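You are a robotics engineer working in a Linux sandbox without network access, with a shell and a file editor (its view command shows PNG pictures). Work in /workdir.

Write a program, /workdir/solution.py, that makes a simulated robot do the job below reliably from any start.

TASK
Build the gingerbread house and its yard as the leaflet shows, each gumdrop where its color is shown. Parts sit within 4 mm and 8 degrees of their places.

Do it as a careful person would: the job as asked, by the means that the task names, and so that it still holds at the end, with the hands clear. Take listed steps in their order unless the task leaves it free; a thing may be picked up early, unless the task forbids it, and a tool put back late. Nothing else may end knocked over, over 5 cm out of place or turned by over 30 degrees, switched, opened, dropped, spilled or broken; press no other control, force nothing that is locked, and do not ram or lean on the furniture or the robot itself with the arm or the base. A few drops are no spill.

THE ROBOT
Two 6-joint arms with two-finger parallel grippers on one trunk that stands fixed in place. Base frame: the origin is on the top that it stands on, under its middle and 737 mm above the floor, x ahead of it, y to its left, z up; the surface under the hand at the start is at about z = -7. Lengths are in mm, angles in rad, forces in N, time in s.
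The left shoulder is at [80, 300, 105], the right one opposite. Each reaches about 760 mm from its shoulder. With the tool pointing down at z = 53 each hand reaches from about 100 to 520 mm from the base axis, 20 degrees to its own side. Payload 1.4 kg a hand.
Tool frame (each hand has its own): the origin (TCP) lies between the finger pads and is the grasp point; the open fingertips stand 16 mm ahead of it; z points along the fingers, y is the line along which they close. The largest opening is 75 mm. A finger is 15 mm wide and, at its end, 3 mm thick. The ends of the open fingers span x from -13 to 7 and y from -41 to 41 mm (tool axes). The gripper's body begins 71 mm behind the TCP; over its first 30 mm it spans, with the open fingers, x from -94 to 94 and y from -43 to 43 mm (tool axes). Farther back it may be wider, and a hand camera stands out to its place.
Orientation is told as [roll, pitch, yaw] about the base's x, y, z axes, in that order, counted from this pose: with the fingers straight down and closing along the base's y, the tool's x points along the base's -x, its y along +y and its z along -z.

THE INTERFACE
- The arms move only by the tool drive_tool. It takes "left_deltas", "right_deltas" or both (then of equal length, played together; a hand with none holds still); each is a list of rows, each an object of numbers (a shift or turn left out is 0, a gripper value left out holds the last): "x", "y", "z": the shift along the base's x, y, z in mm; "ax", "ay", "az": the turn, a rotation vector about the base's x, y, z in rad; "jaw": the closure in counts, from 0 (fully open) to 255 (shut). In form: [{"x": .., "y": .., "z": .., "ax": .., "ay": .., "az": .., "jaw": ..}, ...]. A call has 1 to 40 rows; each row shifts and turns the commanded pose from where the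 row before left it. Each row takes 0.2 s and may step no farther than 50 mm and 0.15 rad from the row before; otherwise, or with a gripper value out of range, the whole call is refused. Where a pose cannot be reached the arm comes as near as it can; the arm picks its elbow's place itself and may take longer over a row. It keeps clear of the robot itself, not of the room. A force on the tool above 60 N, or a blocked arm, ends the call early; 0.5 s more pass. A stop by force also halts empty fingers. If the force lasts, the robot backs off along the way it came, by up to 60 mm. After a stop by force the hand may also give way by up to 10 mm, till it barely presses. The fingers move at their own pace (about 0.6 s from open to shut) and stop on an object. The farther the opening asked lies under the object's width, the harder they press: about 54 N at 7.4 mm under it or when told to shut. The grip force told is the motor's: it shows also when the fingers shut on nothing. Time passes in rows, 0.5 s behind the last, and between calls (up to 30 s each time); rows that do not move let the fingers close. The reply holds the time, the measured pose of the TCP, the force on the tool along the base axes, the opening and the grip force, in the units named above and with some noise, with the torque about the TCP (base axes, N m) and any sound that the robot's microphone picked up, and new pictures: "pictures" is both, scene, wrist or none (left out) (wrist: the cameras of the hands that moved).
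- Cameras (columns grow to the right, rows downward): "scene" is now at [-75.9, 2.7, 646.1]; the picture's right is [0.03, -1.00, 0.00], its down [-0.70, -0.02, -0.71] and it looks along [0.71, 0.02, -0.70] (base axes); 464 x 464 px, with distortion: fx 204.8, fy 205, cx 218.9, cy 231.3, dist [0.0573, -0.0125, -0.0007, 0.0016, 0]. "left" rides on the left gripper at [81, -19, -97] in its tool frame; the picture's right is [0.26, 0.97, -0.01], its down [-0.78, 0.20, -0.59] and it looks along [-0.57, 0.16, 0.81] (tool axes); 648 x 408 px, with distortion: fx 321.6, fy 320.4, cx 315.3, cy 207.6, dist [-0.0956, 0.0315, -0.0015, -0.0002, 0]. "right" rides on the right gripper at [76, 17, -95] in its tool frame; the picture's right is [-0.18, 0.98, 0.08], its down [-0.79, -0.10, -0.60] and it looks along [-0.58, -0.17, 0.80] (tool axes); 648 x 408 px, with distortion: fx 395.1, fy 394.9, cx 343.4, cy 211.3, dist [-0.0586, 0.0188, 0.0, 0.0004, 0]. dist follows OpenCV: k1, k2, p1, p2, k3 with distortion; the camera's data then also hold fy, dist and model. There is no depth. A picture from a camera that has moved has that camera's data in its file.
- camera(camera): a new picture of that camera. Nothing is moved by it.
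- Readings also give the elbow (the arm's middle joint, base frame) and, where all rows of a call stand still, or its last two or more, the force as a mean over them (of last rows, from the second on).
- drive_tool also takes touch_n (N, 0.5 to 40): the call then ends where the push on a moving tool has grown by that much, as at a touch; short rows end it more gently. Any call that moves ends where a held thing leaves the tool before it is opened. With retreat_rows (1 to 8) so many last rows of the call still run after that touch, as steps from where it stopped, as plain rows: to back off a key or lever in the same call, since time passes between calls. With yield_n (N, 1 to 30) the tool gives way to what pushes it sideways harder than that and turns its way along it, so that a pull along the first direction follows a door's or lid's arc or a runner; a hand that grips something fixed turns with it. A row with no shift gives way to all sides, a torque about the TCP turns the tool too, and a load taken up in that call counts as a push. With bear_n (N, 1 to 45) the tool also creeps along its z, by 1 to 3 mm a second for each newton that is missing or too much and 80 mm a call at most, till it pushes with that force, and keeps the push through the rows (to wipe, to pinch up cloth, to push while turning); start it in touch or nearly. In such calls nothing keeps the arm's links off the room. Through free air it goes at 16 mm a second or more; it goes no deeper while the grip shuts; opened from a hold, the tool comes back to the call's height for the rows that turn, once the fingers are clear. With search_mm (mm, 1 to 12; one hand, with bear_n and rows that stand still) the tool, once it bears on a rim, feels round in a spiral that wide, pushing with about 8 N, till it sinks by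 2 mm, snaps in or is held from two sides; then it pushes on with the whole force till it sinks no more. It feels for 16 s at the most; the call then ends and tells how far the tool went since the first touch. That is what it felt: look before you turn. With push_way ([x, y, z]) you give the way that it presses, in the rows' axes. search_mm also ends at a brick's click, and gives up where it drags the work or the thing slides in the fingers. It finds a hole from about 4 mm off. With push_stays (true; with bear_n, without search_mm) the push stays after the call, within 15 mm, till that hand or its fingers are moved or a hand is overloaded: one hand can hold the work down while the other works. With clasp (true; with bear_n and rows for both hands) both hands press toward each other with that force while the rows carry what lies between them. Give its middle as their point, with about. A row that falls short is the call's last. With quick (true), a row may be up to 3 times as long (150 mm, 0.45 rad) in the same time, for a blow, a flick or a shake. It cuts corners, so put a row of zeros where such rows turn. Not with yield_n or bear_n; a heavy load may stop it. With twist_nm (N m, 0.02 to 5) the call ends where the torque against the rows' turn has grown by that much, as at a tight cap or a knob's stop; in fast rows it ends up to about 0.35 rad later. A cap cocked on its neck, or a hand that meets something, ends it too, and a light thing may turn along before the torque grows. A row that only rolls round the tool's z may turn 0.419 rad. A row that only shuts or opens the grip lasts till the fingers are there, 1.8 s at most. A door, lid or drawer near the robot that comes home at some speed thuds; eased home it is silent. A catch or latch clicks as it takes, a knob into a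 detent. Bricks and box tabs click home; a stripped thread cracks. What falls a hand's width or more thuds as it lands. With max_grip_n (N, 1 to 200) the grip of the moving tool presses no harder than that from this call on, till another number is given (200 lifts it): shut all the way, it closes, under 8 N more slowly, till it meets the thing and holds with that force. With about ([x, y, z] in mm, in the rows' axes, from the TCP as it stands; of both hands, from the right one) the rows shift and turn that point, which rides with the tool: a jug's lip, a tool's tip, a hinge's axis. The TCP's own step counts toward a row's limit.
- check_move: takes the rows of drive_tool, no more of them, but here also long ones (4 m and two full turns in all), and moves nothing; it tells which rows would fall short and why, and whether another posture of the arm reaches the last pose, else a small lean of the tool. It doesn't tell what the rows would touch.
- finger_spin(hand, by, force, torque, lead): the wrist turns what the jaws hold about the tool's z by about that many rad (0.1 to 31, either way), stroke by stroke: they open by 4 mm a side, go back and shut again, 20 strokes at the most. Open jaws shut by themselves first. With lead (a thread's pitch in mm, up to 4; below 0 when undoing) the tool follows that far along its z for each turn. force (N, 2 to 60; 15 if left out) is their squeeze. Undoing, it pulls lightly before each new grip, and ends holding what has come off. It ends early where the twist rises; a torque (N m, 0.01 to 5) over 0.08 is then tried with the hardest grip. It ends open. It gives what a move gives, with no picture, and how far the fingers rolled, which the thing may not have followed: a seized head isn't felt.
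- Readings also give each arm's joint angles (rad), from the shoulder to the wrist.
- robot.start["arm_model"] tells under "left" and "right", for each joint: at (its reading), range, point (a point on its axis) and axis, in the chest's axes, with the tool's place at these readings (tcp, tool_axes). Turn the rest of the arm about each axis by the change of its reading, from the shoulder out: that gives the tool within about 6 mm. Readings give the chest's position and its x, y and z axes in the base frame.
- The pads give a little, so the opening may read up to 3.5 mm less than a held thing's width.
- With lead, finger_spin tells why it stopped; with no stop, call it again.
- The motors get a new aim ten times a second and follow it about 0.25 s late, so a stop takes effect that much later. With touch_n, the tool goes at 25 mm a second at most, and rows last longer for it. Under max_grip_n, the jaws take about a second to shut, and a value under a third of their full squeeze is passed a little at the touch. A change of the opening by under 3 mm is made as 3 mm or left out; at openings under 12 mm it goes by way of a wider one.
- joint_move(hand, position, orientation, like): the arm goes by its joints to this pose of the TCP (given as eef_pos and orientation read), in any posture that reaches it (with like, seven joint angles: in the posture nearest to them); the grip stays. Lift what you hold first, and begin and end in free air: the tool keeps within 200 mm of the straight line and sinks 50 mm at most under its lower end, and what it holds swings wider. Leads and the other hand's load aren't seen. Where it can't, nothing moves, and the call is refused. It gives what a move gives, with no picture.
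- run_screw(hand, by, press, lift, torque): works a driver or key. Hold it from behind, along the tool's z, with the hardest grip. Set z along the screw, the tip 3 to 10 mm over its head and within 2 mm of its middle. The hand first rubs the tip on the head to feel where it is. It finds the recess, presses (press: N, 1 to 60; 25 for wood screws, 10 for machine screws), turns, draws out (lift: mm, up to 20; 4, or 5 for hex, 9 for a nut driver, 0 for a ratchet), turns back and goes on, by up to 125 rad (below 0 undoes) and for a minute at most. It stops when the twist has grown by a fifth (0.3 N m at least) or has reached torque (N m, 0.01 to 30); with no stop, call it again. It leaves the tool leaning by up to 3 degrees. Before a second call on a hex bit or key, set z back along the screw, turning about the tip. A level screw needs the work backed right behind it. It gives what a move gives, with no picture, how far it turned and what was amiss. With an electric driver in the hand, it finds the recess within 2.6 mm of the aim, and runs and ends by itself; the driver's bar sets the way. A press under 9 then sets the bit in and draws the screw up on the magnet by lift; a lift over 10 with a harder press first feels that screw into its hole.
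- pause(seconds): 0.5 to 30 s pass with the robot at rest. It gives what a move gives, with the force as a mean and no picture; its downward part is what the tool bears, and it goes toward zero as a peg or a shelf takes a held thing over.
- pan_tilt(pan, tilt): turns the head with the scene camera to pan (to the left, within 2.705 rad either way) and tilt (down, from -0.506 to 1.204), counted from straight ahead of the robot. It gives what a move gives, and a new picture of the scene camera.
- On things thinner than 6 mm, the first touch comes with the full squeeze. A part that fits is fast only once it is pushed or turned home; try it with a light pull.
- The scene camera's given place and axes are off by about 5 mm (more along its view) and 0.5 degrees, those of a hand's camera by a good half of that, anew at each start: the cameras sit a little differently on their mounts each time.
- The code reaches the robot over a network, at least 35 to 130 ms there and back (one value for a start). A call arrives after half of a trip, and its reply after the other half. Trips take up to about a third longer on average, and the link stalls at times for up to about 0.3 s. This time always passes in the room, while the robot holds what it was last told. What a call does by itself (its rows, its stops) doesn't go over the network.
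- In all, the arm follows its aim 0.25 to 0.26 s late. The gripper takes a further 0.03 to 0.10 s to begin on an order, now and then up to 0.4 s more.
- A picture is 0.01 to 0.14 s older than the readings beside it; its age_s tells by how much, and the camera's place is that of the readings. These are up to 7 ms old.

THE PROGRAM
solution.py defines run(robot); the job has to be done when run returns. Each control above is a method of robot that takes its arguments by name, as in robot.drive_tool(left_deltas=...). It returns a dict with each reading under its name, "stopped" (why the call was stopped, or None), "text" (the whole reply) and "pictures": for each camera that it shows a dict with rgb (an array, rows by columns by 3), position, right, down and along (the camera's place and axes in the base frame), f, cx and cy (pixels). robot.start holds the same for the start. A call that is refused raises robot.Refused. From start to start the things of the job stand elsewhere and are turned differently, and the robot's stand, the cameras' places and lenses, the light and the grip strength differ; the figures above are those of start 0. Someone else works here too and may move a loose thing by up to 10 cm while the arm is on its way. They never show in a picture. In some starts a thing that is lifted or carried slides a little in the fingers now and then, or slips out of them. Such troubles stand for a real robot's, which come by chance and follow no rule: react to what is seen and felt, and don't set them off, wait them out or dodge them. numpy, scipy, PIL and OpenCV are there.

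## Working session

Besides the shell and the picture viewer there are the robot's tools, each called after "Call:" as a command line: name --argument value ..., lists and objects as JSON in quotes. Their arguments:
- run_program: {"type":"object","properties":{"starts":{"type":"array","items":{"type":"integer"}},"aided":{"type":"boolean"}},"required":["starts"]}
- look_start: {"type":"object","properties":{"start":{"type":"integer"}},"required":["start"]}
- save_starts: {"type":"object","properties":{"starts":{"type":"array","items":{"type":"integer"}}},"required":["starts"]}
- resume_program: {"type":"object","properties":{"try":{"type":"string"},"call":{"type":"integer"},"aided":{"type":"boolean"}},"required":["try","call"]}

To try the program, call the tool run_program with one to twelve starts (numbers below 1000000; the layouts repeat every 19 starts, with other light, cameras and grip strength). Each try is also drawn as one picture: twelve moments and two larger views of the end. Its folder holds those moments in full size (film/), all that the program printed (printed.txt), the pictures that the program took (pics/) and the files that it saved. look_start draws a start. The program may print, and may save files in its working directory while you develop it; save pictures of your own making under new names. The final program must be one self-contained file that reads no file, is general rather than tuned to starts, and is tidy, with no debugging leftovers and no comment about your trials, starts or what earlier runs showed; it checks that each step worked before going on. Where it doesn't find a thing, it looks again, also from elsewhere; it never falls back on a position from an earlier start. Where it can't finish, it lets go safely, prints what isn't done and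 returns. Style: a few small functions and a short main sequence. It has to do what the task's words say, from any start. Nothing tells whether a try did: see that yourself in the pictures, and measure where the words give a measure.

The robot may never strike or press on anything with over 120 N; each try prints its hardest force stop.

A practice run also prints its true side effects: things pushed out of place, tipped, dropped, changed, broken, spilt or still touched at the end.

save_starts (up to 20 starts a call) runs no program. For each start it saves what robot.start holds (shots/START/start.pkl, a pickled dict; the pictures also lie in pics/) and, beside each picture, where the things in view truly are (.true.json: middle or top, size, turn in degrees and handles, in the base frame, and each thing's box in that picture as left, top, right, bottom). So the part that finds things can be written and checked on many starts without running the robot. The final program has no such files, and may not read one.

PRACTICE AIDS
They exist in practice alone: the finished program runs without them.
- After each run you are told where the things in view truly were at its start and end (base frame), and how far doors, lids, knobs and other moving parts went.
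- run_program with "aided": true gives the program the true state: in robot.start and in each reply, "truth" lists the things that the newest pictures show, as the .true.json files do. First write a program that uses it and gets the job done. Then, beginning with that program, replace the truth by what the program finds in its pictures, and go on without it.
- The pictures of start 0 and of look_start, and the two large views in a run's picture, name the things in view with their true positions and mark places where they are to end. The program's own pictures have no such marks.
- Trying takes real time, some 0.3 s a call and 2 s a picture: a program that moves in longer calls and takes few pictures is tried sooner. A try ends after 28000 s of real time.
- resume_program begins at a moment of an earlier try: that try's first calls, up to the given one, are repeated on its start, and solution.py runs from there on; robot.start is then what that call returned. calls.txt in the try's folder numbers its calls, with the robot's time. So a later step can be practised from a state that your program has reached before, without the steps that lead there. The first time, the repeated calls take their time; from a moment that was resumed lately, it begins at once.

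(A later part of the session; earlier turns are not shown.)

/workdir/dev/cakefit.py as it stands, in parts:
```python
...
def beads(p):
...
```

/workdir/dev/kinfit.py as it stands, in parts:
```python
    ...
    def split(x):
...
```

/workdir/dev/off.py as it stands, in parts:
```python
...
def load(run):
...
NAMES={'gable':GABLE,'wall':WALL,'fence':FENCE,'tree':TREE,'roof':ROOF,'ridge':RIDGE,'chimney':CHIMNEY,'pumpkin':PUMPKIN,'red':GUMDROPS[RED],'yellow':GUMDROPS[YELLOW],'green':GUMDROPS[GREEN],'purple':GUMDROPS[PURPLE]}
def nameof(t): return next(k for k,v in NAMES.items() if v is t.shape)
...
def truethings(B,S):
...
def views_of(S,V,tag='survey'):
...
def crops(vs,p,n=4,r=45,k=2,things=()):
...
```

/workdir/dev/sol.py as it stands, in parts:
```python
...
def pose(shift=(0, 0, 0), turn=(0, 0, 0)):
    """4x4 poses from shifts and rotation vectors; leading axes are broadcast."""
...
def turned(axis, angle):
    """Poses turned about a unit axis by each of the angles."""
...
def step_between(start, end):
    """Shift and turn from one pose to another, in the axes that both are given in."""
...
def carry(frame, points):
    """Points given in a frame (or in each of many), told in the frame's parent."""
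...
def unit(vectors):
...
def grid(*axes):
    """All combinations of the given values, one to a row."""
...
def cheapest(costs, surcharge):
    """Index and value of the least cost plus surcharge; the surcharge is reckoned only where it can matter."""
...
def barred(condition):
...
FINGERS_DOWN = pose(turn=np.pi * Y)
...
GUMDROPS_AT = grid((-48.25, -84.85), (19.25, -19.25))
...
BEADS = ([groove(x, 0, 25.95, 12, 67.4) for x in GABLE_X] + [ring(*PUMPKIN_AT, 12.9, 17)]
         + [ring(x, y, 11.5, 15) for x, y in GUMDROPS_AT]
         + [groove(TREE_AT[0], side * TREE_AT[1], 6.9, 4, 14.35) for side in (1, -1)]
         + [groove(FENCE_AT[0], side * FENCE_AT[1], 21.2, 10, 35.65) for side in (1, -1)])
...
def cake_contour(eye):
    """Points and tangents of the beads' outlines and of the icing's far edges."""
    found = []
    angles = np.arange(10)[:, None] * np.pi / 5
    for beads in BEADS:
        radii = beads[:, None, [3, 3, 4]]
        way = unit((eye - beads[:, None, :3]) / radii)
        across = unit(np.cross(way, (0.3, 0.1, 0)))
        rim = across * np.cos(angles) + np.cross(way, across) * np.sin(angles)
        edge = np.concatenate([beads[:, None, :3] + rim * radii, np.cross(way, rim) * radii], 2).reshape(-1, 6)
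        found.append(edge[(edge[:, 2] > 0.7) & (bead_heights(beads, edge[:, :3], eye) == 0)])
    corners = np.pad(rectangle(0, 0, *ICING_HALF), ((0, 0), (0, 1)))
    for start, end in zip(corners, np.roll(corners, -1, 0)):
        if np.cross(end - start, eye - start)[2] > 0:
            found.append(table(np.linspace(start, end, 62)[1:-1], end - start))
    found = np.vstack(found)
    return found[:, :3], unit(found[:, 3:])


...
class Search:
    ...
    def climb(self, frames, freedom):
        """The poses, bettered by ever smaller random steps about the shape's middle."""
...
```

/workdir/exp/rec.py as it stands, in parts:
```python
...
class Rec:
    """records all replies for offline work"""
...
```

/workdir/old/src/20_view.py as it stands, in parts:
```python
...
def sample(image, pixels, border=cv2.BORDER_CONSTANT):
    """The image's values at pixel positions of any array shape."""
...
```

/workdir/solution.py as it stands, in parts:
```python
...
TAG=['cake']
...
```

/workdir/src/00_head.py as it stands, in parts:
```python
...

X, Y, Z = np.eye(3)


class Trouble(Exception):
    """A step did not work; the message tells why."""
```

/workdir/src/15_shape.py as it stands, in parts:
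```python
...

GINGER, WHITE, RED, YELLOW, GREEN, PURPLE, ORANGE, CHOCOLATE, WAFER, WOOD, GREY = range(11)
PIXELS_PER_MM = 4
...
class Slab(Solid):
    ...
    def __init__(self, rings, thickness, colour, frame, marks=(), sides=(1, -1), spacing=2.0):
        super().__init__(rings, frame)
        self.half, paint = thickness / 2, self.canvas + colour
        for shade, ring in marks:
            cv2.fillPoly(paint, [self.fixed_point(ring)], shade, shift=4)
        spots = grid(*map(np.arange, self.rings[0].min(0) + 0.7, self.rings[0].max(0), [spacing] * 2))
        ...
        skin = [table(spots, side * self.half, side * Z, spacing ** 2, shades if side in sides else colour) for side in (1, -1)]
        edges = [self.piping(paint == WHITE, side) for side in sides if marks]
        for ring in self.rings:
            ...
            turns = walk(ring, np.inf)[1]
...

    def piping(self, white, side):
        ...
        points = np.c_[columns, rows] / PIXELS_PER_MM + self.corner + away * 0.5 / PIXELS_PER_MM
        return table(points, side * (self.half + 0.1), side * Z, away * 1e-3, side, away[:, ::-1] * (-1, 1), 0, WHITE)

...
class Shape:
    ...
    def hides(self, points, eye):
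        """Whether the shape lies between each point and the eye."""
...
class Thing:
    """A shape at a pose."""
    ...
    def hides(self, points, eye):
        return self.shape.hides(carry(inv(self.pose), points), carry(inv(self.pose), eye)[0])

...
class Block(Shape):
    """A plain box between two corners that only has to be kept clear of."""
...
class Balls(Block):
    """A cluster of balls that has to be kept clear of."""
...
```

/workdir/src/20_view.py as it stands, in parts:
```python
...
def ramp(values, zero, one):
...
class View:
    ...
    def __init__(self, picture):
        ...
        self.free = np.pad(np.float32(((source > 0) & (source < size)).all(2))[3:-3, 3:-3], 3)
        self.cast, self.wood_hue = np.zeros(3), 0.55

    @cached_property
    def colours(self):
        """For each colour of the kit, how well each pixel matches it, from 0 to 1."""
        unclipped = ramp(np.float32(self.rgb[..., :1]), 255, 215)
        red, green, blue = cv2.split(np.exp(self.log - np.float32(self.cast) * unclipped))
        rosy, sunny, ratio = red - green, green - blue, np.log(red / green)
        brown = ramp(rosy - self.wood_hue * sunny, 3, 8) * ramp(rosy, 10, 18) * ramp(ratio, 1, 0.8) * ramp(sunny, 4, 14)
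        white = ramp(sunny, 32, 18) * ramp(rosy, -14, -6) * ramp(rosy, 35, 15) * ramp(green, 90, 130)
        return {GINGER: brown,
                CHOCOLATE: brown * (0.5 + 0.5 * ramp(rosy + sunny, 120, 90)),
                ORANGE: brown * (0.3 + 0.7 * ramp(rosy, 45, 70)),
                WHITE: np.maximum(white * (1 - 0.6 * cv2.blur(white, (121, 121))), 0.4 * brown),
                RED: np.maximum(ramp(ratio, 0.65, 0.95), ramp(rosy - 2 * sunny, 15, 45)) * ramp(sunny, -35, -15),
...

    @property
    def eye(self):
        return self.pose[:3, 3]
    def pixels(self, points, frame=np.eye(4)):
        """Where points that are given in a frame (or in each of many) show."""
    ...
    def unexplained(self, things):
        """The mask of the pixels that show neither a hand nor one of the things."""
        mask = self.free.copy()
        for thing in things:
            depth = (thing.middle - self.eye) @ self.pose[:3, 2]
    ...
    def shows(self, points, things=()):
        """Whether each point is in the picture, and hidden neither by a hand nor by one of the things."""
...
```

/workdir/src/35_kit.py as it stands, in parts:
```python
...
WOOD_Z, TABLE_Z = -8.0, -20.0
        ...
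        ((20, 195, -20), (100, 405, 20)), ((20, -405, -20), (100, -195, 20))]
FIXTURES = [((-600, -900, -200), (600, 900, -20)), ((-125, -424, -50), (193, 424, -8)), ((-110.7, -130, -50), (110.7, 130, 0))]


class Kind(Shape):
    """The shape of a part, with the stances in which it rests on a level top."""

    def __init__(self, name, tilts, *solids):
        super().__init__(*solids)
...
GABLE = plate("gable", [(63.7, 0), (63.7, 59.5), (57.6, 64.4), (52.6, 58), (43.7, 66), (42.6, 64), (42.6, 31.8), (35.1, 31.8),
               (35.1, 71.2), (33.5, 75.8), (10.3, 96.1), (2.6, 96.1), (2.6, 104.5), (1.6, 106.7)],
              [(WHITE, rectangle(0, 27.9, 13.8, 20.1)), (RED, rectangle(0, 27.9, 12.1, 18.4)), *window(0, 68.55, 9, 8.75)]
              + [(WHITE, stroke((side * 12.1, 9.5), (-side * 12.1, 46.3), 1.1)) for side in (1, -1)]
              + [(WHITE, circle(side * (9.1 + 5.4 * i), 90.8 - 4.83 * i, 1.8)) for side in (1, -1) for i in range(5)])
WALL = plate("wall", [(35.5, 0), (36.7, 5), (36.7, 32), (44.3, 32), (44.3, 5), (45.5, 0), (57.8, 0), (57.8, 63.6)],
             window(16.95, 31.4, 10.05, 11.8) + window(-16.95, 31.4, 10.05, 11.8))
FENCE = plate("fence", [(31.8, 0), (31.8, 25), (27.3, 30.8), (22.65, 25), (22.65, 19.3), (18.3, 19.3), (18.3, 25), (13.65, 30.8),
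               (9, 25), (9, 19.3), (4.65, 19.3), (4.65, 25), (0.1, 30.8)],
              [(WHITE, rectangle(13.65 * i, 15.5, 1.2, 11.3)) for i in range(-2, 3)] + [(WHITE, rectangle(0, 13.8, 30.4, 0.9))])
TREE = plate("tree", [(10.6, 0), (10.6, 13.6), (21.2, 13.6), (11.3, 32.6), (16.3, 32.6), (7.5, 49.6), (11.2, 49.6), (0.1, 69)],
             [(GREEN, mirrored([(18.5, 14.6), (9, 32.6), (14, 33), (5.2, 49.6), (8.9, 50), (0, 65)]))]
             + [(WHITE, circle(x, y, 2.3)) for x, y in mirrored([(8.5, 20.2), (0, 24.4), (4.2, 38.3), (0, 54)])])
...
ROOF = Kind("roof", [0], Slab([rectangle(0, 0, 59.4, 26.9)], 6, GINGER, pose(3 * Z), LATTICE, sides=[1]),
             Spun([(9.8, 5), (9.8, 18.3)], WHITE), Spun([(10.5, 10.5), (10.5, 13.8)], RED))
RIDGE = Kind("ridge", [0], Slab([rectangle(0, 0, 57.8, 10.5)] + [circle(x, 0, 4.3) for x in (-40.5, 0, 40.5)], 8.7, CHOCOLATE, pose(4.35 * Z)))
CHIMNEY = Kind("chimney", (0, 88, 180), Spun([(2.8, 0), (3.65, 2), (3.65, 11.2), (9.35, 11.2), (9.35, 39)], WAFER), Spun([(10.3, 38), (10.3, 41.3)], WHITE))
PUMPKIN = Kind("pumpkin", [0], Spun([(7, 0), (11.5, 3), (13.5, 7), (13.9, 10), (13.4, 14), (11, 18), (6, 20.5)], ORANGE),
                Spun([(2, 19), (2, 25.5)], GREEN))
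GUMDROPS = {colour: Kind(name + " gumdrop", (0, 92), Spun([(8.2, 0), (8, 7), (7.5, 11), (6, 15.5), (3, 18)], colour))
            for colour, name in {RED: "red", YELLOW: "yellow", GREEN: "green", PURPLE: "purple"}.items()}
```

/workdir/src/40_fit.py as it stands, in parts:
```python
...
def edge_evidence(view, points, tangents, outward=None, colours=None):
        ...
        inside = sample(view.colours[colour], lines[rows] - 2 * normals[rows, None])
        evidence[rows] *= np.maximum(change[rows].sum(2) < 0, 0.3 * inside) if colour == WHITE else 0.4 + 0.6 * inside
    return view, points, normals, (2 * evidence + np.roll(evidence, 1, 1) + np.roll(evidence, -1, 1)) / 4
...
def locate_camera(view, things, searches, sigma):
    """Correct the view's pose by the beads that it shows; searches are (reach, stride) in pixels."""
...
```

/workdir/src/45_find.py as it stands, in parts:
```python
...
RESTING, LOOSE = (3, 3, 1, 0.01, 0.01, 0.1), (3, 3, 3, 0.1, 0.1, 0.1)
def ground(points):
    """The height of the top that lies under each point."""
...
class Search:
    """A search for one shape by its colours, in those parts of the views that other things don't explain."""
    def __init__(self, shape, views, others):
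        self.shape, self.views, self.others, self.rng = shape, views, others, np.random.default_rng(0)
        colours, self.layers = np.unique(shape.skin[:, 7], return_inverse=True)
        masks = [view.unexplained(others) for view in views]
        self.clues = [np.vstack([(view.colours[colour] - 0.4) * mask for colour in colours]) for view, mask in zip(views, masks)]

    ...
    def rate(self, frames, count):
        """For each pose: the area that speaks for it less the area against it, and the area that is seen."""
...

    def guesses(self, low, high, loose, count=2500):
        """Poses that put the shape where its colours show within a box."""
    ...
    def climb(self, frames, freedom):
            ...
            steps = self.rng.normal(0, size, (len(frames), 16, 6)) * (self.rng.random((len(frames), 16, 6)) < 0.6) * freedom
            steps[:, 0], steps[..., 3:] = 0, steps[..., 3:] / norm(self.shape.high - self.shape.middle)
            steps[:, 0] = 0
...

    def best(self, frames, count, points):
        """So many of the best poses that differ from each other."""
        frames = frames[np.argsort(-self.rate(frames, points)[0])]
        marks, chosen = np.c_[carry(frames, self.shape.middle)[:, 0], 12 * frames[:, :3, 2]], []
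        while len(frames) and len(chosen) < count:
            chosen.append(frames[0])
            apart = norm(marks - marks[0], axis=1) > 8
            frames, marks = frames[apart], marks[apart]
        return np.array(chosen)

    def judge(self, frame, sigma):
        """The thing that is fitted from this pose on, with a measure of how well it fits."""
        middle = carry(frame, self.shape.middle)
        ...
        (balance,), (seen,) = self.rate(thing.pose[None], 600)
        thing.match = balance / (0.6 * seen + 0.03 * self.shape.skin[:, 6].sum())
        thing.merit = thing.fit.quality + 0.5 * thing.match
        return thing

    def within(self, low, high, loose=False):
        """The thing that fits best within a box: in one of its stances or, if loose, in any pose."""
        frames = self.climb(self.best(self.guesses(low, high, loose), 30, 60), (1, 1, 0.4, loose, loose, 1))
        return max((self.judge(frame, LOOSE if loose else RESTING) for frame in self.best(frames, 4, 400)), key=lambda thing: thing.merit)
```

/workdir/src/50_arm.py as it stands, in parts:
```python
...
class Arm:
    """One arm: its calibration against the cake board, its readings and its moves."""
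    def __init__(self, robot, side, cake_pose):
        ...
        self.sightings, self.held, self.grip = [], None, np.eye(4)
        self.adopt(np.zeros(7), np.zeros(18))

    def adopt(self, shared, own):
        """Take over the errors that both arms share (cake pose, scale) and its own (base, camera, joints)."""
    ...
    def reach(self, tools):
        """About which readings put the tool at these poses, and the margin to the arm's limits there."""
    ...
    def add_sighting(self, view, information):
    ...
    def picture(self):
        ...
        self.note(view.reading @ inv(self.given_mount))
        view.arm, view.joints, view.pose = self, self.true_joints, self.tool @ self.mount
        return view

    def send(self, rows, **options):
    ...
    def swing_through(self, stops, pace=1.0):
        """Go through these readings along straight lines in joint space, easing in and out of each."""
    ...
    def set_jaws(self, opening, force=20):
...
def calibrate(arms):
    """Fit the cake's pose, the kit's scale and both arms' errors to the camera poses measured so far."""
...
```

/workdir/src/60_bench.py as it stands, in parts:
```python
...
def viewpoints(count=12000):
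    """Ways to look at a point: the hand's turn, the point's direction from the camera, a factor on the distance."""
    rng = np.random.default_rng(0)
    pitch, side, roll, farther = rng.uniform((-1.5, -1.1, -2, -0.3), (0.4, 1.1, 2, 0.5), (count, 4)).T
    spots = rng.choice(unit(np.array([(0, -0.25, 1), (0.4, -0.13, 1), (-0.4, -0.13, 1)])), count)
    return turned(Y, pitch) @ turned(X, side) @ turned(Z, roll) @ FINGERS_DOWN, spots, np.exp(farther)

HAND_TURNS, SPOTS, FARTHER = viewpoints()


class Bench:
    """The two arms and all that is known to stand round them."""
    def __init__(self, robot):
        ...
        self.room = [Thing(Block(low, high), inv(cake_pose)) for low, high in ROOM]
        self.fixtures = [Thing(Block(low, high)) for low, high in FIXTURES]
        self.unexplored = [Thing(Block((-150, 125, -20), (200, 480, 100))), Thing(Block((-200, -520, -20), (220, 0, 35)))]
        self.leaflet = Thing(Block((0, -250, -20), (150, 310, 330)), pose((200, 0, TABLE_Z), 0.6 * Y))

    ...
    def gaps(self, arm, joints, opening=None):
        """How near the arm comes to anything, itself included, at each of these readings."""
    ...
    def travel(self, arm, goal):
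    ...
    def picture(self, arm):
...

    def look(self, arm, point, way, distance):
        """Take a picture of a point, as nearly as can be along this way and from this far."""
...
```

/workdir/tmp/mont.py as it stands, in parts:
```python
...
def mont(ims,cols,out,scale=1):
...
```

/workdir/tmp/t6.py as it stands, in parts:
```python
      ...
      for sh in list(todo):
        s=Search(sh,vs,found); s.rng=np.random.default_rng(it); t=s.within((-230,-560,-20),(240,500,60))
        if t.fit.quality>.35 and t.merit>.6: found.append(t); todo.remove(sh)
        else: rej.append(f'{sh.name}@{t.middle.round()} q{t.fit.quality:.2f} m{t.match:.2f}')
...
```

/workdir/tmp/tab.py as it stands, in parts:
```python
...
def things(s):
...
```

View /workdir/tmp/a.png

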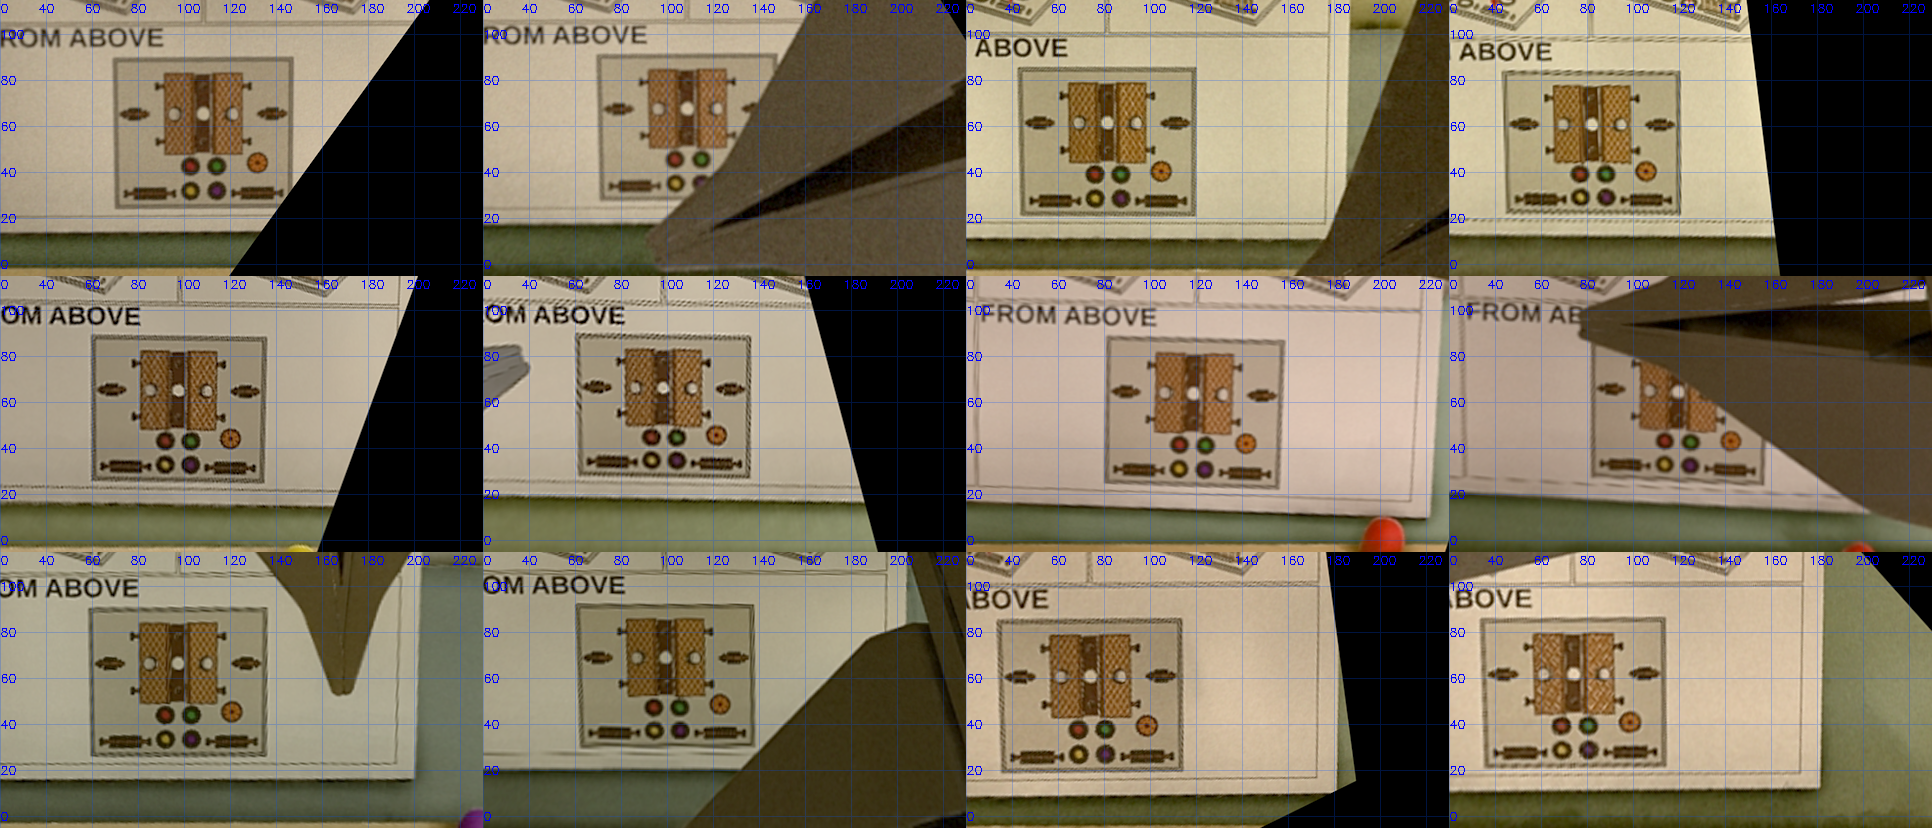

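```bash
cd /workdir && python3 - <<'E'
p='src/20_view.py'; s=open(p).read()
a=s.index('        unclipped = '); b=s.index('    @property\n    def eye')
s=s[:a]+'''        red, green, blue = cv2.split(np.exp(self.log - np.float32(self.cast)))
        rosy, sunny, ratio = red - green, green - blue, np.log(red / green)
        brown = (ramp(rosy - self.wood_hue * sunny, 3, 8) * ramp(rosy - 0.05 * green, 7, 15)
                 * ramp(ratio, 1, 0.8) * ramp(sunny + 0.1 * green, 5, 15))
        leafy = ramp(0.3 * np.log(green / blue) - ratio, 0.28, 0.42) * ramp(rosy, 5, -10)
        white = ramp(sunny, 32, 18) * ramp(rosy - 0.5 * sunny, -20, -12) * ramp(rosy, 35, 15) * ramp(green, 90, 130)
        piping = 0.45 * ramp(cv2.blur(brown + leafy, (9, 9)), 0.1, 0.4)
        return {GINGER: brown,
                CHOCOLATE: np.maximum(0.6 * brown, ramp(ratio, 0.25, 0.36) * ramp(red, 150, 110) * ramp(ratio, 1, 0.8)),
                ORANGE: brown * (0.4 + 0.6 * ramp(rosy, 40, 60)),
                WHITE: np.maximum(white * (1 - 0.65 * cv2.blur(white, (121, 121))), piping),
                RED: np.maximum(ramp(ratio, 0.65, 0.95), ramp(rosy - 2 * sunny.clip(0), 25, 55)) * ramp(sunny, -35, -15),
                YELLOW: ramp(sunny - abs(rosy), 35, 65) * ramp(rosy, -20, -5),
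                WAFER: ramp(sunny, 42, 58) * ramp(rosy, 10, 22) * (1 - brown),
                GREEN: np.maximum(ramp(rosy, -40, -60), leafy),
                PURPLE: ramp(sunny, -15, -40) * ramp(rosy, 10, 25)}

'''+s[b:]
s=s.replace('''        mask = self.free.copy()
        for thing in things:''','''        mask = self.free * self.over_table
        for thing in things:''')
s=s.replace('''        """The mask of the pixels that show neither a hand nor one of the things."""''','''        """The mask of the pixels that look at the work area and show neither a hand nor one of the things."""''')
s=s.replace('''    @property
    def eye''','''    @cached_property
    def over_table(self):
        rays = grid(*map(np.arange, self.free.shape), [1])[:, [1, 0, 2]] @ inv(self.lens).T @ self.pose[:3, :3].T
        met = self.eye + rays * ((self.eye[2] - TABLE_Z) / (-rays[:, 2:]).clip(1e-3))
        leaflet = (met[:, 0] > 205) & (abs(met[:, 1]) < 230)
        return np.float32((abs(met[:, :2]) < (300, 600)).all(1) & ~leaflet).reshape(self.free.shape)

    @property
    def eye''')
open(p,'w').write(s)

p='src/15_shape.py'; s=open(p).read()
s=s.replace("carry(inv(self.pose), eye)[0])","carry(inv(self.pose), eye))").replace("WAFER, WOOD, GREY = range(11)","WAFER = range(9)")
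open(p,'w').write(s)

p='src/35_kit.py'; s=open(p).read()
s=s.replace('''((-110.7, -130, -50), (110.7, 130, 0))]
''','''((-110.7, -130, -50), (110.7, 130, 0))]
RACKS = ([((x + side - 3, near, -20), (x + side + 3, far, 4)) for x, side in grid((-64, 4.5, 71.5, 138.5), (-6.5, 6.5))
          for near, far in ((203, 261), (346, 385))]
         + [((x - 25, y - 4, -20), (x + 25, y + 4, 0.5)) for x, y in grid((-63, 22), (-193, -261))]
         + [((96, y - 4, -20), (125, y + 4, 0.5)) for y in (-203, -251)] + [((111, -346, -20), (131, -326, 4))])
LEAFLET = pose((203, 0, TABLE_Z), 0.61 * Y)
''')
s=s.rstrip()+'''
KIT = [ROOF, ROOF, GABLE, GABLE, WALL, WALL, RIDGE, TREE, TREE, FENCE, FENCE, PUMPKIN, *GUMDROPS.values(), CHIMNEY]


'''
open(p,'w').write(s)

p='src/50_arm.py'; s=open(p).read()
s=s.replace('''        view.arm, view.joints, view.pose = self, self.true_joints, self.tool @ self.mount
''','''        view.arm, view.joints, view.pose = self, self.true_joints, self.tool @ self.mount
        view.cast, view.wood_hue = self.cast, self.wood_hue
''')
s=s.replace('''        self.adopt(np.zeros(7), np.zeros(18))
''','''        self.cast, self.wood_hue = np.zeros(3), 0.55
        self.adopt(np.zeros(7), np.zeros(18))
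''')
open(p,'w').write(s)

p='src/45_find.py'; s=open(p).read()
s=s.replace("self.shape, self.views, self.others, self.rng = shape, views, others, np.random.default_rng(0)","self.shape, self.views, self.others = shape, views, others").replace("self.rng","RANDOM")
s=s.replace("steps[:, 0], steps[..., 3:] = 0, steps[..., 3:] / norm(self.shape.high - self.shape.middle)","steps[..., 3:] /= norm(self.shape.high - self.shape.middle)")
s=s.replace('''        thing.merit = thing.fit.quality + 0.5 * thing.match
''','''        thing.merit = thing.fit.quality + 0.4 * thing.match
        thing.sure = thing.fit.quality > 0.38 and thing.match > 0.12
''')
open(p,'w').write(s)
p='src/00_head.py'; s=open(p).read()
s=s.replace("X, Y, Z = np.eye(3)\n","X, Y, Z = np.eye(3)\nRANDOM = np.random.default_rng(0)\n")
open(p,'w').write(s)

p='src/60_bench.py'; s=open(p).read()
s=s.replace('''    rng = np.random.default_rng(0)
    pitch, side, roll, farther = rng.uniform''','''    pitch, side, roll, farther = RANDOM.uniform''').replace('''rng.choice(unit(np.array([(0, -0.25, 1), (0.4, -0.13, 1), (-0.4, -0.13, 1)])), count)''','''RANDOM.choice(unit(grid((-0.38, 0.38), [-0.16], [1])), count)''')
s=s.replace('''HAND_TURNS, SPOTS, FARTHER = viewpoints()
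''','''HAND_TURNS, SPOTS, FARTHER = viewpoints()
WAYS = (turned(Z, 2.4 * np.arange(150)) @ turned(Y, np.arccos(np.linspace(-1, 0, 150))))[:, :3, 2]
''')
s=s.replace('''for low, high in FIXTURES]
''','''for low, high in FIXTURES + RACKS]
        self.fixtures += [Thing(Balls(beads[:, :3] + (beads[0, 4] - beads[0, 3]) * Z, beads[:, 3])) for beads in BEADS]
''')
s=s.replace("Thing(Block((0, -250, -20), (150, 310, 330)), pose((200, 0, TABLE_Z), 0.6 * Y))","Thing(Block((-3, -240, -20), (150, 250, 330)), LEAFLET)")
a=s.index('    def look(self')
s=s[:a]+'''    def viewpoint(self, arm, point, distance, dislike):
        """The readings, and their cost, from which to look at a point; dislike is a cost for each of the ways."""
        turns = turned(Z, np.arctan2(*(point - arm.base[:3, 3] * arm.per_mm)[1::-1])) @ HAND_TURNS
        cameras = turns @ arm.mount
        ways = np.einsum("nij,nj->ni", cameras[:, :3, :3], SPOTS)
        joints, margin = arm.reach(pose(point - ways * distance * FARTHER[:, None] - cameras[:, :3, 3]) @ turns)
        costs = (dislike[(ways @ WAYS.T).argmax(1)] + abs(np.log(FARTHER))
                 + 0.03 * abs(joints - arm.joints).sum(1) + barred(margin < 0.06))
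        best, cost = cheapest(costs, lambda chosen: barred(self.gaps(arm, joints[chosen]) < 20))
        if best is None:
            raise Trouble(f"the {arm.side} arm has no place to look from")
        return joints[best], cost

    def look(self, arm, point, distance, dislike):
        self.travel(arm, self.viewpoint(arm, point, distance, dislike)[0])
        return self.picture(arm)

    def park(self, arm):
        if abs(arm.joints - arm.parked).max() > 0.1:
            self.travel(arm, arm.parked)

    def nearest_arm(self, point):
        """The arm that stands nearest to a point, with the other one out of its way."""
        arm = min(self.arms, key=lambda each: norm(each.base[:3, 3] * each.per_mm - point))
        self.park(self.other(arm))
        return arm


'''
open(p,'w').write(s)
E
cat > src/65_survey.py <<'E'
# ---------------------------------------------------------------- getting to know the bench

# The hand's pitch, lean and roll, and the camera's least distance from the cake board.
CALIBRATION_POSES = ((-0.2, 0, 0, 310), (-0.5, 0, 0.3, 290), (-0.45, -0.45, 1.4, 270), (-0.5, 0.45, -1.4, 270),
                     (-0.3, 0.3, -0.7, 190), (-0.1, 0, 0, 190), (-0.4, -0.2, 0.9, 190), (-0.5, -0.1, -1.7, 190),
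                     (-0.5, 0.1, 1.7, 190))
AREA = np.array([(-240, -560, TABLE_Z), (260, 500, 110)])
FLOOR = grid(np.arange(-190, 221, 25), np.arange(-500, 451, 25), [5])


def learn_colours(arm, views):
    """Take the camera's colour cast from the icing, and then the hue of the wood."""
    def seen(points):
        return np.vstack([sample(view.log, view.pixels(points[view.shows(points)])) for view in views])

    points = grid(np.arange(-110, 171, 7), np.arange(-400, 401, 7), [0])
    icing = seen(points[ground(points) == 0])
    arm.cast = np.median(icing - icing.mean(1, keepdims=True), 0)
    red, green, blue = np.exp(seen(points[ground(points) < 0] + WOOD_Z * Z) - arm.cast).T
    arm.wood_hue = float(np.median(((red - green) / (green - blue).clip(1))[green - blue > 20])) - 0.02


def calibrate_arm(bench, arm):
    """Look at the cake board's beads in many postures, and fit the arm's errors to what is seen."""
    ahead, views = unit(-arm.base[:3, 3] * (X + Y)), []
    for index, (pitch, lean, roll, nearest) in enumerate(CALIBRATION_POSES):
        turn = turned(Z, np.arctan2(ahead[1], ahead[0])) @ turned(Y, pitch) @ turned(X, lean) @ turned(Z, roll) @ FINGERS_DOWN
        point = -10 * X if nearest > 200 else -45 * X + 40 * np.cross(Z, ahead) * (-1) ** index
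        reaches = np.outer(np.arange(nearest, 500, 10), unit(Z - 0.2 * Y))
        joints, margin = arm.reach(pose(point - carry(turn @ arm.mount, reaches)) @ turn)
        usable = (margin > 0.03) & (bench.gaps(arm, joints) > 24)
        if usable.any():
            bench.travel(arm, joints[usable.argmax()])
            views.append(bench.picture(arm))
            fit = locate_camera(views[-1], [], ((60, 3), (16, 2), (5, 1))[len(arm.sightings) > 3:], [6] * 3 + [0.06] * 3)
            if fit.quality > 0.4:
                arm.add_sighting(views[-1], fit.information)
                calibrate(bench.arms)
    bench.park(arm)
    if len(arm.sightings) < 4:
        raise Trouble(f"the {arm.side} camera can't make out the cake board")
    learn_colours(arm, views)


def fresh_slant(point, views):
    """A cost for each way of looking at a point, low for slanting ways from which it hasn't been seen."""
    earlier = [unit(point - view.eye) for view in views if view.shows(point[None])[0]]
    return 2 * abs(WAYS[:, 2] + 0.8) + sum(np.exp(5 * (WAYS @ way - 1)) for way in earlier)


def hiddenness(thing, others):
    """A cost for each way of looking at a thing, low where much of it shows."""
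    skin = thing.shape.skin[:40]
    points = np.tile(carry(thing.pose, skin[:, :3]), (len(WAYS), 1))
    shown = ((-WAYS @ thing.pose[:3, :3] @ skin[:, 3:6].T).clip(0) * skin[:, 6]).ravel()
    for other in others:
        rows = np.flatnonzero(shown)
        shown[rows] *= ~other.hides(points[rows], points[rows] - 200 * WAYS[rows // len(skin)])
    areas = shown.reshape(len(WAYS), -1).sum(1)
    return -np.log(areas / (areas.max() + 1e-6) + 0.05)


def look_at(bench, thing, others, views, arm=None):
    """One more picture of a thing, from a side that the views haven't shown."""
    distance = 150 + 1.3 * norm(thing.shape.high - thing.shape.middle)
    dislike = fresh_slant(thing.middle, views) + hiddenness(thing, others + bench.fixtures[1:3])
    return bench.look(arm or bench.nearest_arm(thing.middle), thing.middle, distance, dislike)


def explore(bench, views, interest):
    """One more picture of that part of the floor which is of interest and has been seen least."""
    seen = sum(view.shows(FLOOR, bench.parts) * ramp(norm(FLOOR - view.eye, axis=1), 520, 380) for view in views)
    point = FLOOR[(np.exp(-(cdist(FLOOR, FLOOR) / 110) ** 2) @ (interest * 0.3 ** seen)).argmax()]
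    return bench.look(bench.nearest_arm(point), point, 300, fresh_slant(point, views) - 0.4 * abs(WAYS[:, 0]))


def find_parts(bench, interest, looks):
    """Look round till all parts of the kit are known."""
    views, doubtful = [], []
    for attempt in range(7):
        for thing in doubtful[:3]:
            views.append(look_at(bench, thing, bench.parts, views))
        for _ in range(looks if attempt == 0 else 2):
            views.append(explore(bench, views, interest))
        doubtful = []
        for index, kind in enumerate(KIT):
            for loose in (False, False, True)[:2 + (attempt > 0)]:
                if sum(part.shape is kind for part in bench.parts) == KIT[:index].count(kind):
                    thing = Search(kind, views[-18:], bench.parts).within(*AREA, loose)
                    if thing.sure:
                        bench.parts.append(thing)
                    doubtful = [each for each in doubtful if each.shape is not kind] + [thing] * (not thing.sure)
        if not doubtful:
            return
    raise Trouble("can't find the " + ", ".join(thing.shape.name for thing in doubtful))


def refind(part, views, others, reach):
    """The best fit for a part in new views, within a reach of where it was."""
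    search = Search(part.shape, views, others)
    corners = carry(part.pose, part.shape.skin[:200, :3])
    box = corners.min(0) - reach, corners.max(0) + reach
    best = max(search.judge(part.pose, RESTING), search.within(*box), key=lambda thing: thing.merit)
    loose = search.judge(best.pose, LOOSE) if best.sure else search.within(*box, loose=True)
    tilted = loose.pose[2, :3] @ best.pose[2, :3] < np.cos(0.06)
    return loose if tilted and loose.merit > best.merit + 0.03 else best


def inspect(bench, part):
    """Measure a part from close by; False if it isn't there."""
    others, views = [each for each in bench.parts if each is not part], []
    for count in (2, 1):
        for _ in range(count):
            views.append(look_at(bench, part, others, views))
        found = refind(part, views, others, 30)
        if found.sure:
            part.pose, part.fit, part.match = found.pose, found.fit, found.match
            return True
    return False


def read_leaflet(bench):
    """The colours of the gumdrops' places, as the leaflet's view from above shows them."""
    hues = {RED: 0.35, YELLOW: 1.35, GREEN: 2.2, PURPLE: -0.6}
    spots = carry(LEAFLET, grid([0], np.arange(-190, 0, 0.5), np.arange(10, 70, 0.5)))
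    middle, views = spots.mean(0), []
    for _ in range(5):
        views.append(bench.look(bench.nearest_arm(middle), middle, 230, fresh_slant(middle, views) - 2 * WAYS @ LEAFLET[:3, 0]))
        view = views[-1]
        red, green, blue = np.exp(sample(view.log, view.pixels(spots)) - view.cast).T * view.shows(spots)
        chroma = cv2.blur(np.c_[red - green, green - blue].reshape(380, 120, 2), (5, 5)) @ (1, 1j)
        dots = {colour: np.float32(abs(chroma) * ramp(abs(np.angle(chroma * np.exp(-1j * hue))), 0.75, 0.25))
                for colour, hue in hues.items()}
        places = np.int32((0.59 * (GUMDROPS_AT - GUMDROPS_AT.mean(0))).round())
        scores = {order: np.min([np.roll(cv2.dilate(dots[colour], np.ones((5, 5))), -place, (1, 0))
                                 for colour, place in zip(order, places)], 0).max() for order in itertools.permutations(hues)}
        second, best = sorted(scores, key=scores.get)[-2:]
        print("leaflet", best, scores[best], scores[second])
        if scores[best] > 2 * scores[second] + 4:
            return best
    raise Trouble("can't read the gumdrops' colours in the leaflet")


def survey(robot):
    """Calibrate the arms and find all parts."""
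    bench = Bench(robot)
    for arm in bench.arms:
        arm.swing_through([arm.joints + (0, -0.35, 0.1, -0.15, 0, 0), arm.parked])
        arm.set_jaws(0)
    for arm in bench.arms:
        calibrate_arm(bench, arm)
    find_parts(bench, np.ones(len(FLOOR)), 12)
    bench.unexplored = []
    return bench


E
cat > exp/common.py <<'E'
SHOTS=[]; TAG=['cake']; BENCH=None
def _wrap(name,tag):
    f=globals()[name]
    def g(*a,**k):
        old=TAG[0]; TAG[0]=tag(*a) if callable(tag) else tag
        try: return f(*a,**k)
        finally: TAG[0]=old
    globals()[name]=g
_wrap('find_parts','survey'); _wrap('read_leaflet','leaflet'); _wrap('inspect',lambda b,p,*a:'inspect '+p.shape.name)
_bi=Bench.__init__
def _b(s,r):
    global BENCH
    BENCH=s; _bi(s,r)
Bench.__init__=_b
_pic=Arm.picture
def _p(arm):
    v=_pic(arm); r=arm.robot.log[-1][2]; o=BENCH.other(arm)
    SHOTS.append(dict(tag=TAG[0],call=len(arm.robot.log)-1,side=arm.side,picture=r['pictures'][arm.side],pose=v.pose,opening=arm.opening,truth=r.get('truth'),joints=v.joints,ojoints=o.true_joints,oopen=o.opening,parts=[(p.shape.name,p.pose) for p in BENCH.parts]))
    v.index=len(SHOTS)-1
    return v
Arm.picture=_p
def run(robot):
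    robot=Rec(robot)
    try: main(robot)
    finally:
        print('calls',len(robot.log),'pictures',len(SHOTS),'cpu',round(_time.process_time()))
        _pk.dump((SHOTS,robot.start,[(a.shared,a.own,a.sightings) for a in BENCH.arms],[(a.cast,a.wood_hue) for a in BENCH.arms],[(p.shape.name,p.pose) for p in BENCH.parts]),open('shots.pkl','wb'))
_send=Arm.send
def _s(arm,rows,**kw):
    ok=_send(arm,rows,**kw)
    if not ok: print('  STOP',len(arm.robot.log)-1,arm.side,arm.reply['stopped'],[l[:230] for l in arm.reply['text'].split('\n') if not l.startswith(('left_','right_','chest','head','time','truth')) and 'joints allow' not in l])
    return ok
Arm.send=_s
E
cat > exp/e5.py <<'E'
def main(robot):
    B=survey(robot); print('survey pictures',len(SHOTS))
    read_leaflet(B)
    out=[]
    for p in B.parts[6:]:
        p0=p.middle; ok=inspect(B,p)
        if not ok or norm(p.middle-p0)>2.5: print(p.shape.name,ok,(p.middle-p0).round(1))
E
./mk.sh exp/rec.py exp/common.py exp/e5.py; sed -i 's/s.rng=np.random.default_rng(it); //; /v.cover/d; s/todo=\[GABLE.*/todo=list(KIT)/; s/if t.fit.quality>.35 and t.merit>.6/if t.sure/' tmp/t6.py
export OMP_NUM_THREADS=1; python3 tmp/t6.py 013_start0 013_start22 013_start6 & python3 tmp/t6.py 013_start9 013_start36 013_start8; wait; df -h /workdir | tail -1
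```

```text
013_start0 9s tree d0 q0.58 m0.42; fence d1 q0.64 m0.54; fence d1 q0.67 m0.46; chimney d1 q0.49 m0.33; tree d1 q0.54 m0.34 
   MISSING [] ['tree@[  3. 367.  32.] q0.38 m0.19']
013_start22 9s **roof d11 q0.42 m0.58; **tree d628 q0.45 m0.57; tree d1 q0.46 m0.49; fence d1 q0.52 m0.61; fence d0 q0.51 m0.53; chimney d1 q0.42 m0.41 
   MISSING [] ['roof@[164. 224.   7.] q0.18 m0.38']
013_start6 9s tree d3 q0.44 m0.27; tree d1 q0.41 m0.27; fence d1 q0.52 m0.59; fence d2 q0.54 m0.32; **pumpkin d3 q0.43 m0.47 t0/12; chimney d1 q0.44 m0.48 
   MISSING [] []
013_start9 14s fence d1 q0.63 m0.45; chimney d1 q0.56 m0.67; tree d1 q0.55 m0.47 
   MISSING ['gable', 'tree', 'fence'] ['gable@[-16. 227.  46.] q0.29 m0.23', 'wall@[146. 237.  28.] q0.33 m0.45', 'tree@[152. 260.  20.] q0.30 m0.34', 'tree@[144. 248.  36.] q0.33 m0.40', 'fence@[147. 262.   4.] q0.29 m0.54', 'gable@[146. 222.  52.] q0.26 m0.48', 'wall@[142. 236.  20.] q0.34 m0.43', 'tree@[153. 259.  23.] q0.32 m0.38', 'tree@[160. 250.  26.] q0.31 m0.39', 'fence@[157. 263.  -5.] q0.31 m0.54', 'gable@[144. 222.  51.] q0.23 m0.47', 'tree@[146. 260.  24.] q0.35 m0.31', 'fence@[156. 264.  -2.] q0.29 m0.55']
013_start36 11s tree d0 q0.52 m0.48; tree d0 q0.47 m0.45; **yellow d6 q0.45 m0.78; chimney d2 q0.49 m0.35; fence d1 q0.58 m0.27; fence d1 q0.61 m0.22 
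   MISSING [] ['roof@[148. 227.   9.] q0.21 m0.37', 'fence@[ -91. -207.    1.] q0.24 m0.36', 'fence@[ -79. -262.    4.] q0.19 m0.42']
013_start8 9s tree d1 q0.50 m0.47; **tree d601 q0.43 m0.43; fence d1 q0.56 m0.66; **fence d551 q0.40 m0.45 t90/0; chimney d1 q0.62 m0.53 
   MISSING [] ['roof@[142. 225.  10.] q0.20 m0.29']
/dev/vda        252G  2.5G   79G   3% /
```

```bash
cd /workdir && cat > tmp/ref.py <<'E'
# reference poses for a run, seeded by truth
import sys,time,os; sys.path.insert(0,'dev')
from off import *
def reference(run,B,S,vs):
    f=f'/workdir/runs/{run}/ref.pkl'
    if not os.path.exists(f):
        T=truethings(B,S); A=[];D=[]
        for t in T:
            if t.shape in (WALL,GABLE,*GUMDROPS.values()):
                x=Search(t.shape,vs,[]).within(t.middle-30,t.middle+30)
                if x.sure and norm(x.middle-t.middle)<20: A.append(t.middle); D.append(x.middle-t.middle)
        A=np.array(A);D=np.array(D); M=np.c_[np.ones(len(A)),A[:,1]]; w=np.ones(len(A))
        for _ in range(8):
            c=np.linalg.lstsq(M*w[:,None],D*w[:,None],rcond=None)[0]; w=1/(1+norm(M@c-D,axis=1))
        for t in T: t.pose=pose((c[0]+c[1]*t.middle[1])*(1,1,0))@t.pose
        for t in T:
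            o=[x for x in T if x is not t]; s=Search(t.shape,vs,o); t.pose=s.judge(s.judge(t.pose,RESTING).pose,RESTING).pose
        pickle.dump([(nameof(t),t.pose) for t in T],open(f,'wb'))
    return [Thing(NAMES[n],p) for n,p in pickle.load(open(f,'rb'))]
def off(a,b):
    return abs(b.shape.distance(carry(inv(b.pose)@a.pose,a.shape.skin[:200,:3]))).max()
if __name__=='__main__':
  N=int(sys.argv[1])
  for run in sys.argv[2:]:
    B,S,V=load(run); vs=views_of(S,V)[:int(os.environ.get('NV',99))]; T=reference(run,B,S,vs); t0=time.time(); bad=[]; n=0
    for rep in range(N):
        found=[]
        for sh in KIT:
            left=[x for x in T if x.shape is sh and x not in found]
            if not left: continue
            t=Search(sh,vs,found).within(*AREA); tt=min(left,key=lambda x:norm(x.middle-t.middle)); found.append(tt); n+=1
            e=max(off(t,tt)-2,norm(t.middle-tt.middle))
            if e>4 or not t.sure: bad.append(f"{'FALSE ' if t.sure else ''}{sh.name} e{e:.0f} q{t.fit.quality:.2f} m{t.match:.2f}")
    print(run,f'{(time.time()-t0)/n:.2f}s {len(bad)}/{n}','; '.join(sorted(bad)))
E
python3 - <<'E'
p='/workdir/src/20_view.py'; s=open(p).read()
s=s.replace('''        piping = 0.45 * ramp(cv2.blur(brown + leafy, (9, 9)), 0.1, 0.4)
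        return {GINGER: brown,
''','''        iced = cv2.morphologyEx(np.maximum(brown, leafy), cv2.MORPH_CLOSE, np.ones((7, 7)))
        return {GINGER: np.maximum(brown, 0.9 * iced * (1 - leafy)),
                PIPING: np.maximum(iced, 0.5 * white),
''').replace("np.maximum(white * (1 - 0.65 * cv2.blur(white, (121, 121))), piping)","white * (1 - 0.6 * cv2.blur(white, (121, 121)))")
open(p,'w').write(s)
p='/workdir/src/15_shape.py'; s=open(p).read()
s=s.replace("GINGER, WHITE, RED","GINGER, PIPING, WHITE, RED").replace("range(9)","range(10)").replace("paint == WHITE","paint == PIPING").replace("0, WHITE)","0, PIPING)")
open(p,'w').write(s)
p='/workdir/src/35_kit.py'; s=open(p).read()
s=s.replace("(WHITE, ","(PIPING, ")
open(p,'w').write(s)
p='/workdir/src/40_fit.py'; s=open(p).read()
s=s.replace("np.maximum(change[rows].sum(2) < 0, 0.3 * inside) if colour == WHITE else 0.4 + 0.6 * inside","change[rows].sum(2) < 0 if colour in (PIPING, WHITE) else 0.4 + 0.6 * inside")
open(p,'w').write(s)
p='/workdir/src/45_find.py'; s=open(p).read()
s=s.replace("view.colours[colour] - 0.4","view.colours[colour] - 0.501").replace("balance / (0.6 * seen","balance / (0.5 * seen")
a=s.index('    def best('); b=s.index('    def judge')
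s=s[:a]+'''    def best(self, frames, count, points):
        """So many of the best poses that differ clearly from each other."""
        balance, seen = self.rate(frames, points)
        frames, chosen = frames[np.argsort(-balance / np.sqrt(seen + 1))], []
        marks = np.c_[carry(frames, self.shape.middle)[:, 0] / norm(self.shape.high - self.shape.middle), frames[:, :3, 2]]
        while len(frames) and len(chosen) < count:
            chosen.append(frames[0])
            apart = norm(marks - marks[0], axis=1) > 0.3
            frames, marks = frames[apart], marks[apart]
        return np.array(chosen)

'''+s[b:]
s=s.replace("count=2500","count=5000").replace("loose), 30, 60)","loose), 30, 40)").replace("thing.match > 0.12","thing.match > 0.05")
open(p,'w').write(s)
E
./mk.sh exp/rec.py exp/common.py exp/e5.py
export OMP_NUM_THREADS=1; python3 tmp/ref.py 3 013_start0 013_start22 013_start6 & python3 tmp/ref.py 3 013_start9 013_start36 013_start8; wait
```

```text
013_start0 0.73s 0/51 
013_start22 0.70s 4/51 FALSE fence e5 q0.41 m0.58; chimney e7 q0.34 m0.28; fence e6 q0.37 m0.61; fence e6 q0.38 m0.60
013_start6 0.66s 3/51 FALSE red gumdrop e5 q0.54 m0.34; FALSE red gumdrop e5 q0.55 m0.34; FALSE yellow gumdrop e4 q0.57 m0.79
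013_start9 0.72s 6/51 gable e13 q0.32 m0.50; gable e14 q0.27 m0.49; gable e14 q0.29 m0.57; gable e22 q0.24 m0.56; gable e27 q0.24 m0.56; wall e9 q0.33 m0.16
013_start36 0.72s 2/51 FALSE chimney e5 q0.39 m0.27; FALSE yellow gumdrop e5 q0.54 m0.71
013_start8 0.66s 2/51 FALSE ridge e5 q0.46 m0.45; gable e12 q0.33 m0.55
```

```bash
cd /workdir && cat > tmp/t4.py <<'E'
import sys,time; sys.path.insert(0,'dev'); sys.path.insert(0,'tmp')
from ref import *
run='013_start9'; B,S,V=load(run); vs=views_of(S,V); T=reference(run,B,S,vs)
for t in T:
    if t.shape in (GABLE,WALL):
        s=Search(t.shape,vs,[]); x=s.judge(t.pose,RESTING); f=s.climb(np.array([t.pose]*3),(1,1,.4,0,0,1)); print(t.middle,x.fit.quality,x.match,s.rate(t.pose[None],600).T,s.rate(f,600).T,step_between(t.pose,f))
ims=crops(vs,[138,230,40],n=6,r=120,k=2,things=T)
mont(ims,4,'tmp/a.png',.9)
E
OMP_NUM_THREADS=1 python3 tmp/t4.py
```

```text
[ 71.38 231.61  45.27] 0.6020433851039863 0.7509533995069791 [[10267.96 26045.23]] [[10392.21 26343.01]
 [10353.93 25857.83]
 [10408.28 26138.  ]] [[ 1.07  0.07 -0.74  0.    0.   -0.03]
 [ 0.31 -0.09  1.97  0.    0.   -0.  ]
 [ 0.45  0.41  0.05  0.    0.   -0.02]]
[-50.71 223.15  23.38] 0.52429951066794 0.40102648247745903 [[ 4007.01 18983.34]] [[ 3952.62 18767.58]
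 [ 3993.92 18912.47]
 [ 4093.65 18828.71]] [[-0.61 -1.31  1.29  0.    0.   -0.01]
 [-0.21  0.    0.07  0.    0.    0.  ]
 [-0.34 -1.05  1.51  0.    0.   -0.02]]
[139.63 231.88  44.25] 0.5034644444461871 0.6279303652285421 [[ 6459.06 19356.68]] [[ 5245.12 19706.24]
 [ 5776.87 20457.77]
 [ 5432.57 19409.26]] [[-3.42 -7.56 -1.02  0.    0.   -0.04]
 [ 4.52 -9.79 -9.29  0.    0.   -0.07]
 [-0.84 -8.22 -2.45 -0.   -0.   -0.03]]
[-17.   233.74  22.97] 0.4817705136915602 0.591777570780848 [[ 6711.1  21757.09]] [[ 6857.22 21784.06]
 [ 6877.88 21816.41]
 [ 6903.1  21742.53]] [[ 0.   -1.16  0.99 -0.   -0.   -0.01]
 [ 0.11 -1.06  1.51 -0.   -0.   -0.01]
 [-0.59 -0.56  1.58  0.   -0.    0.  ]]
```

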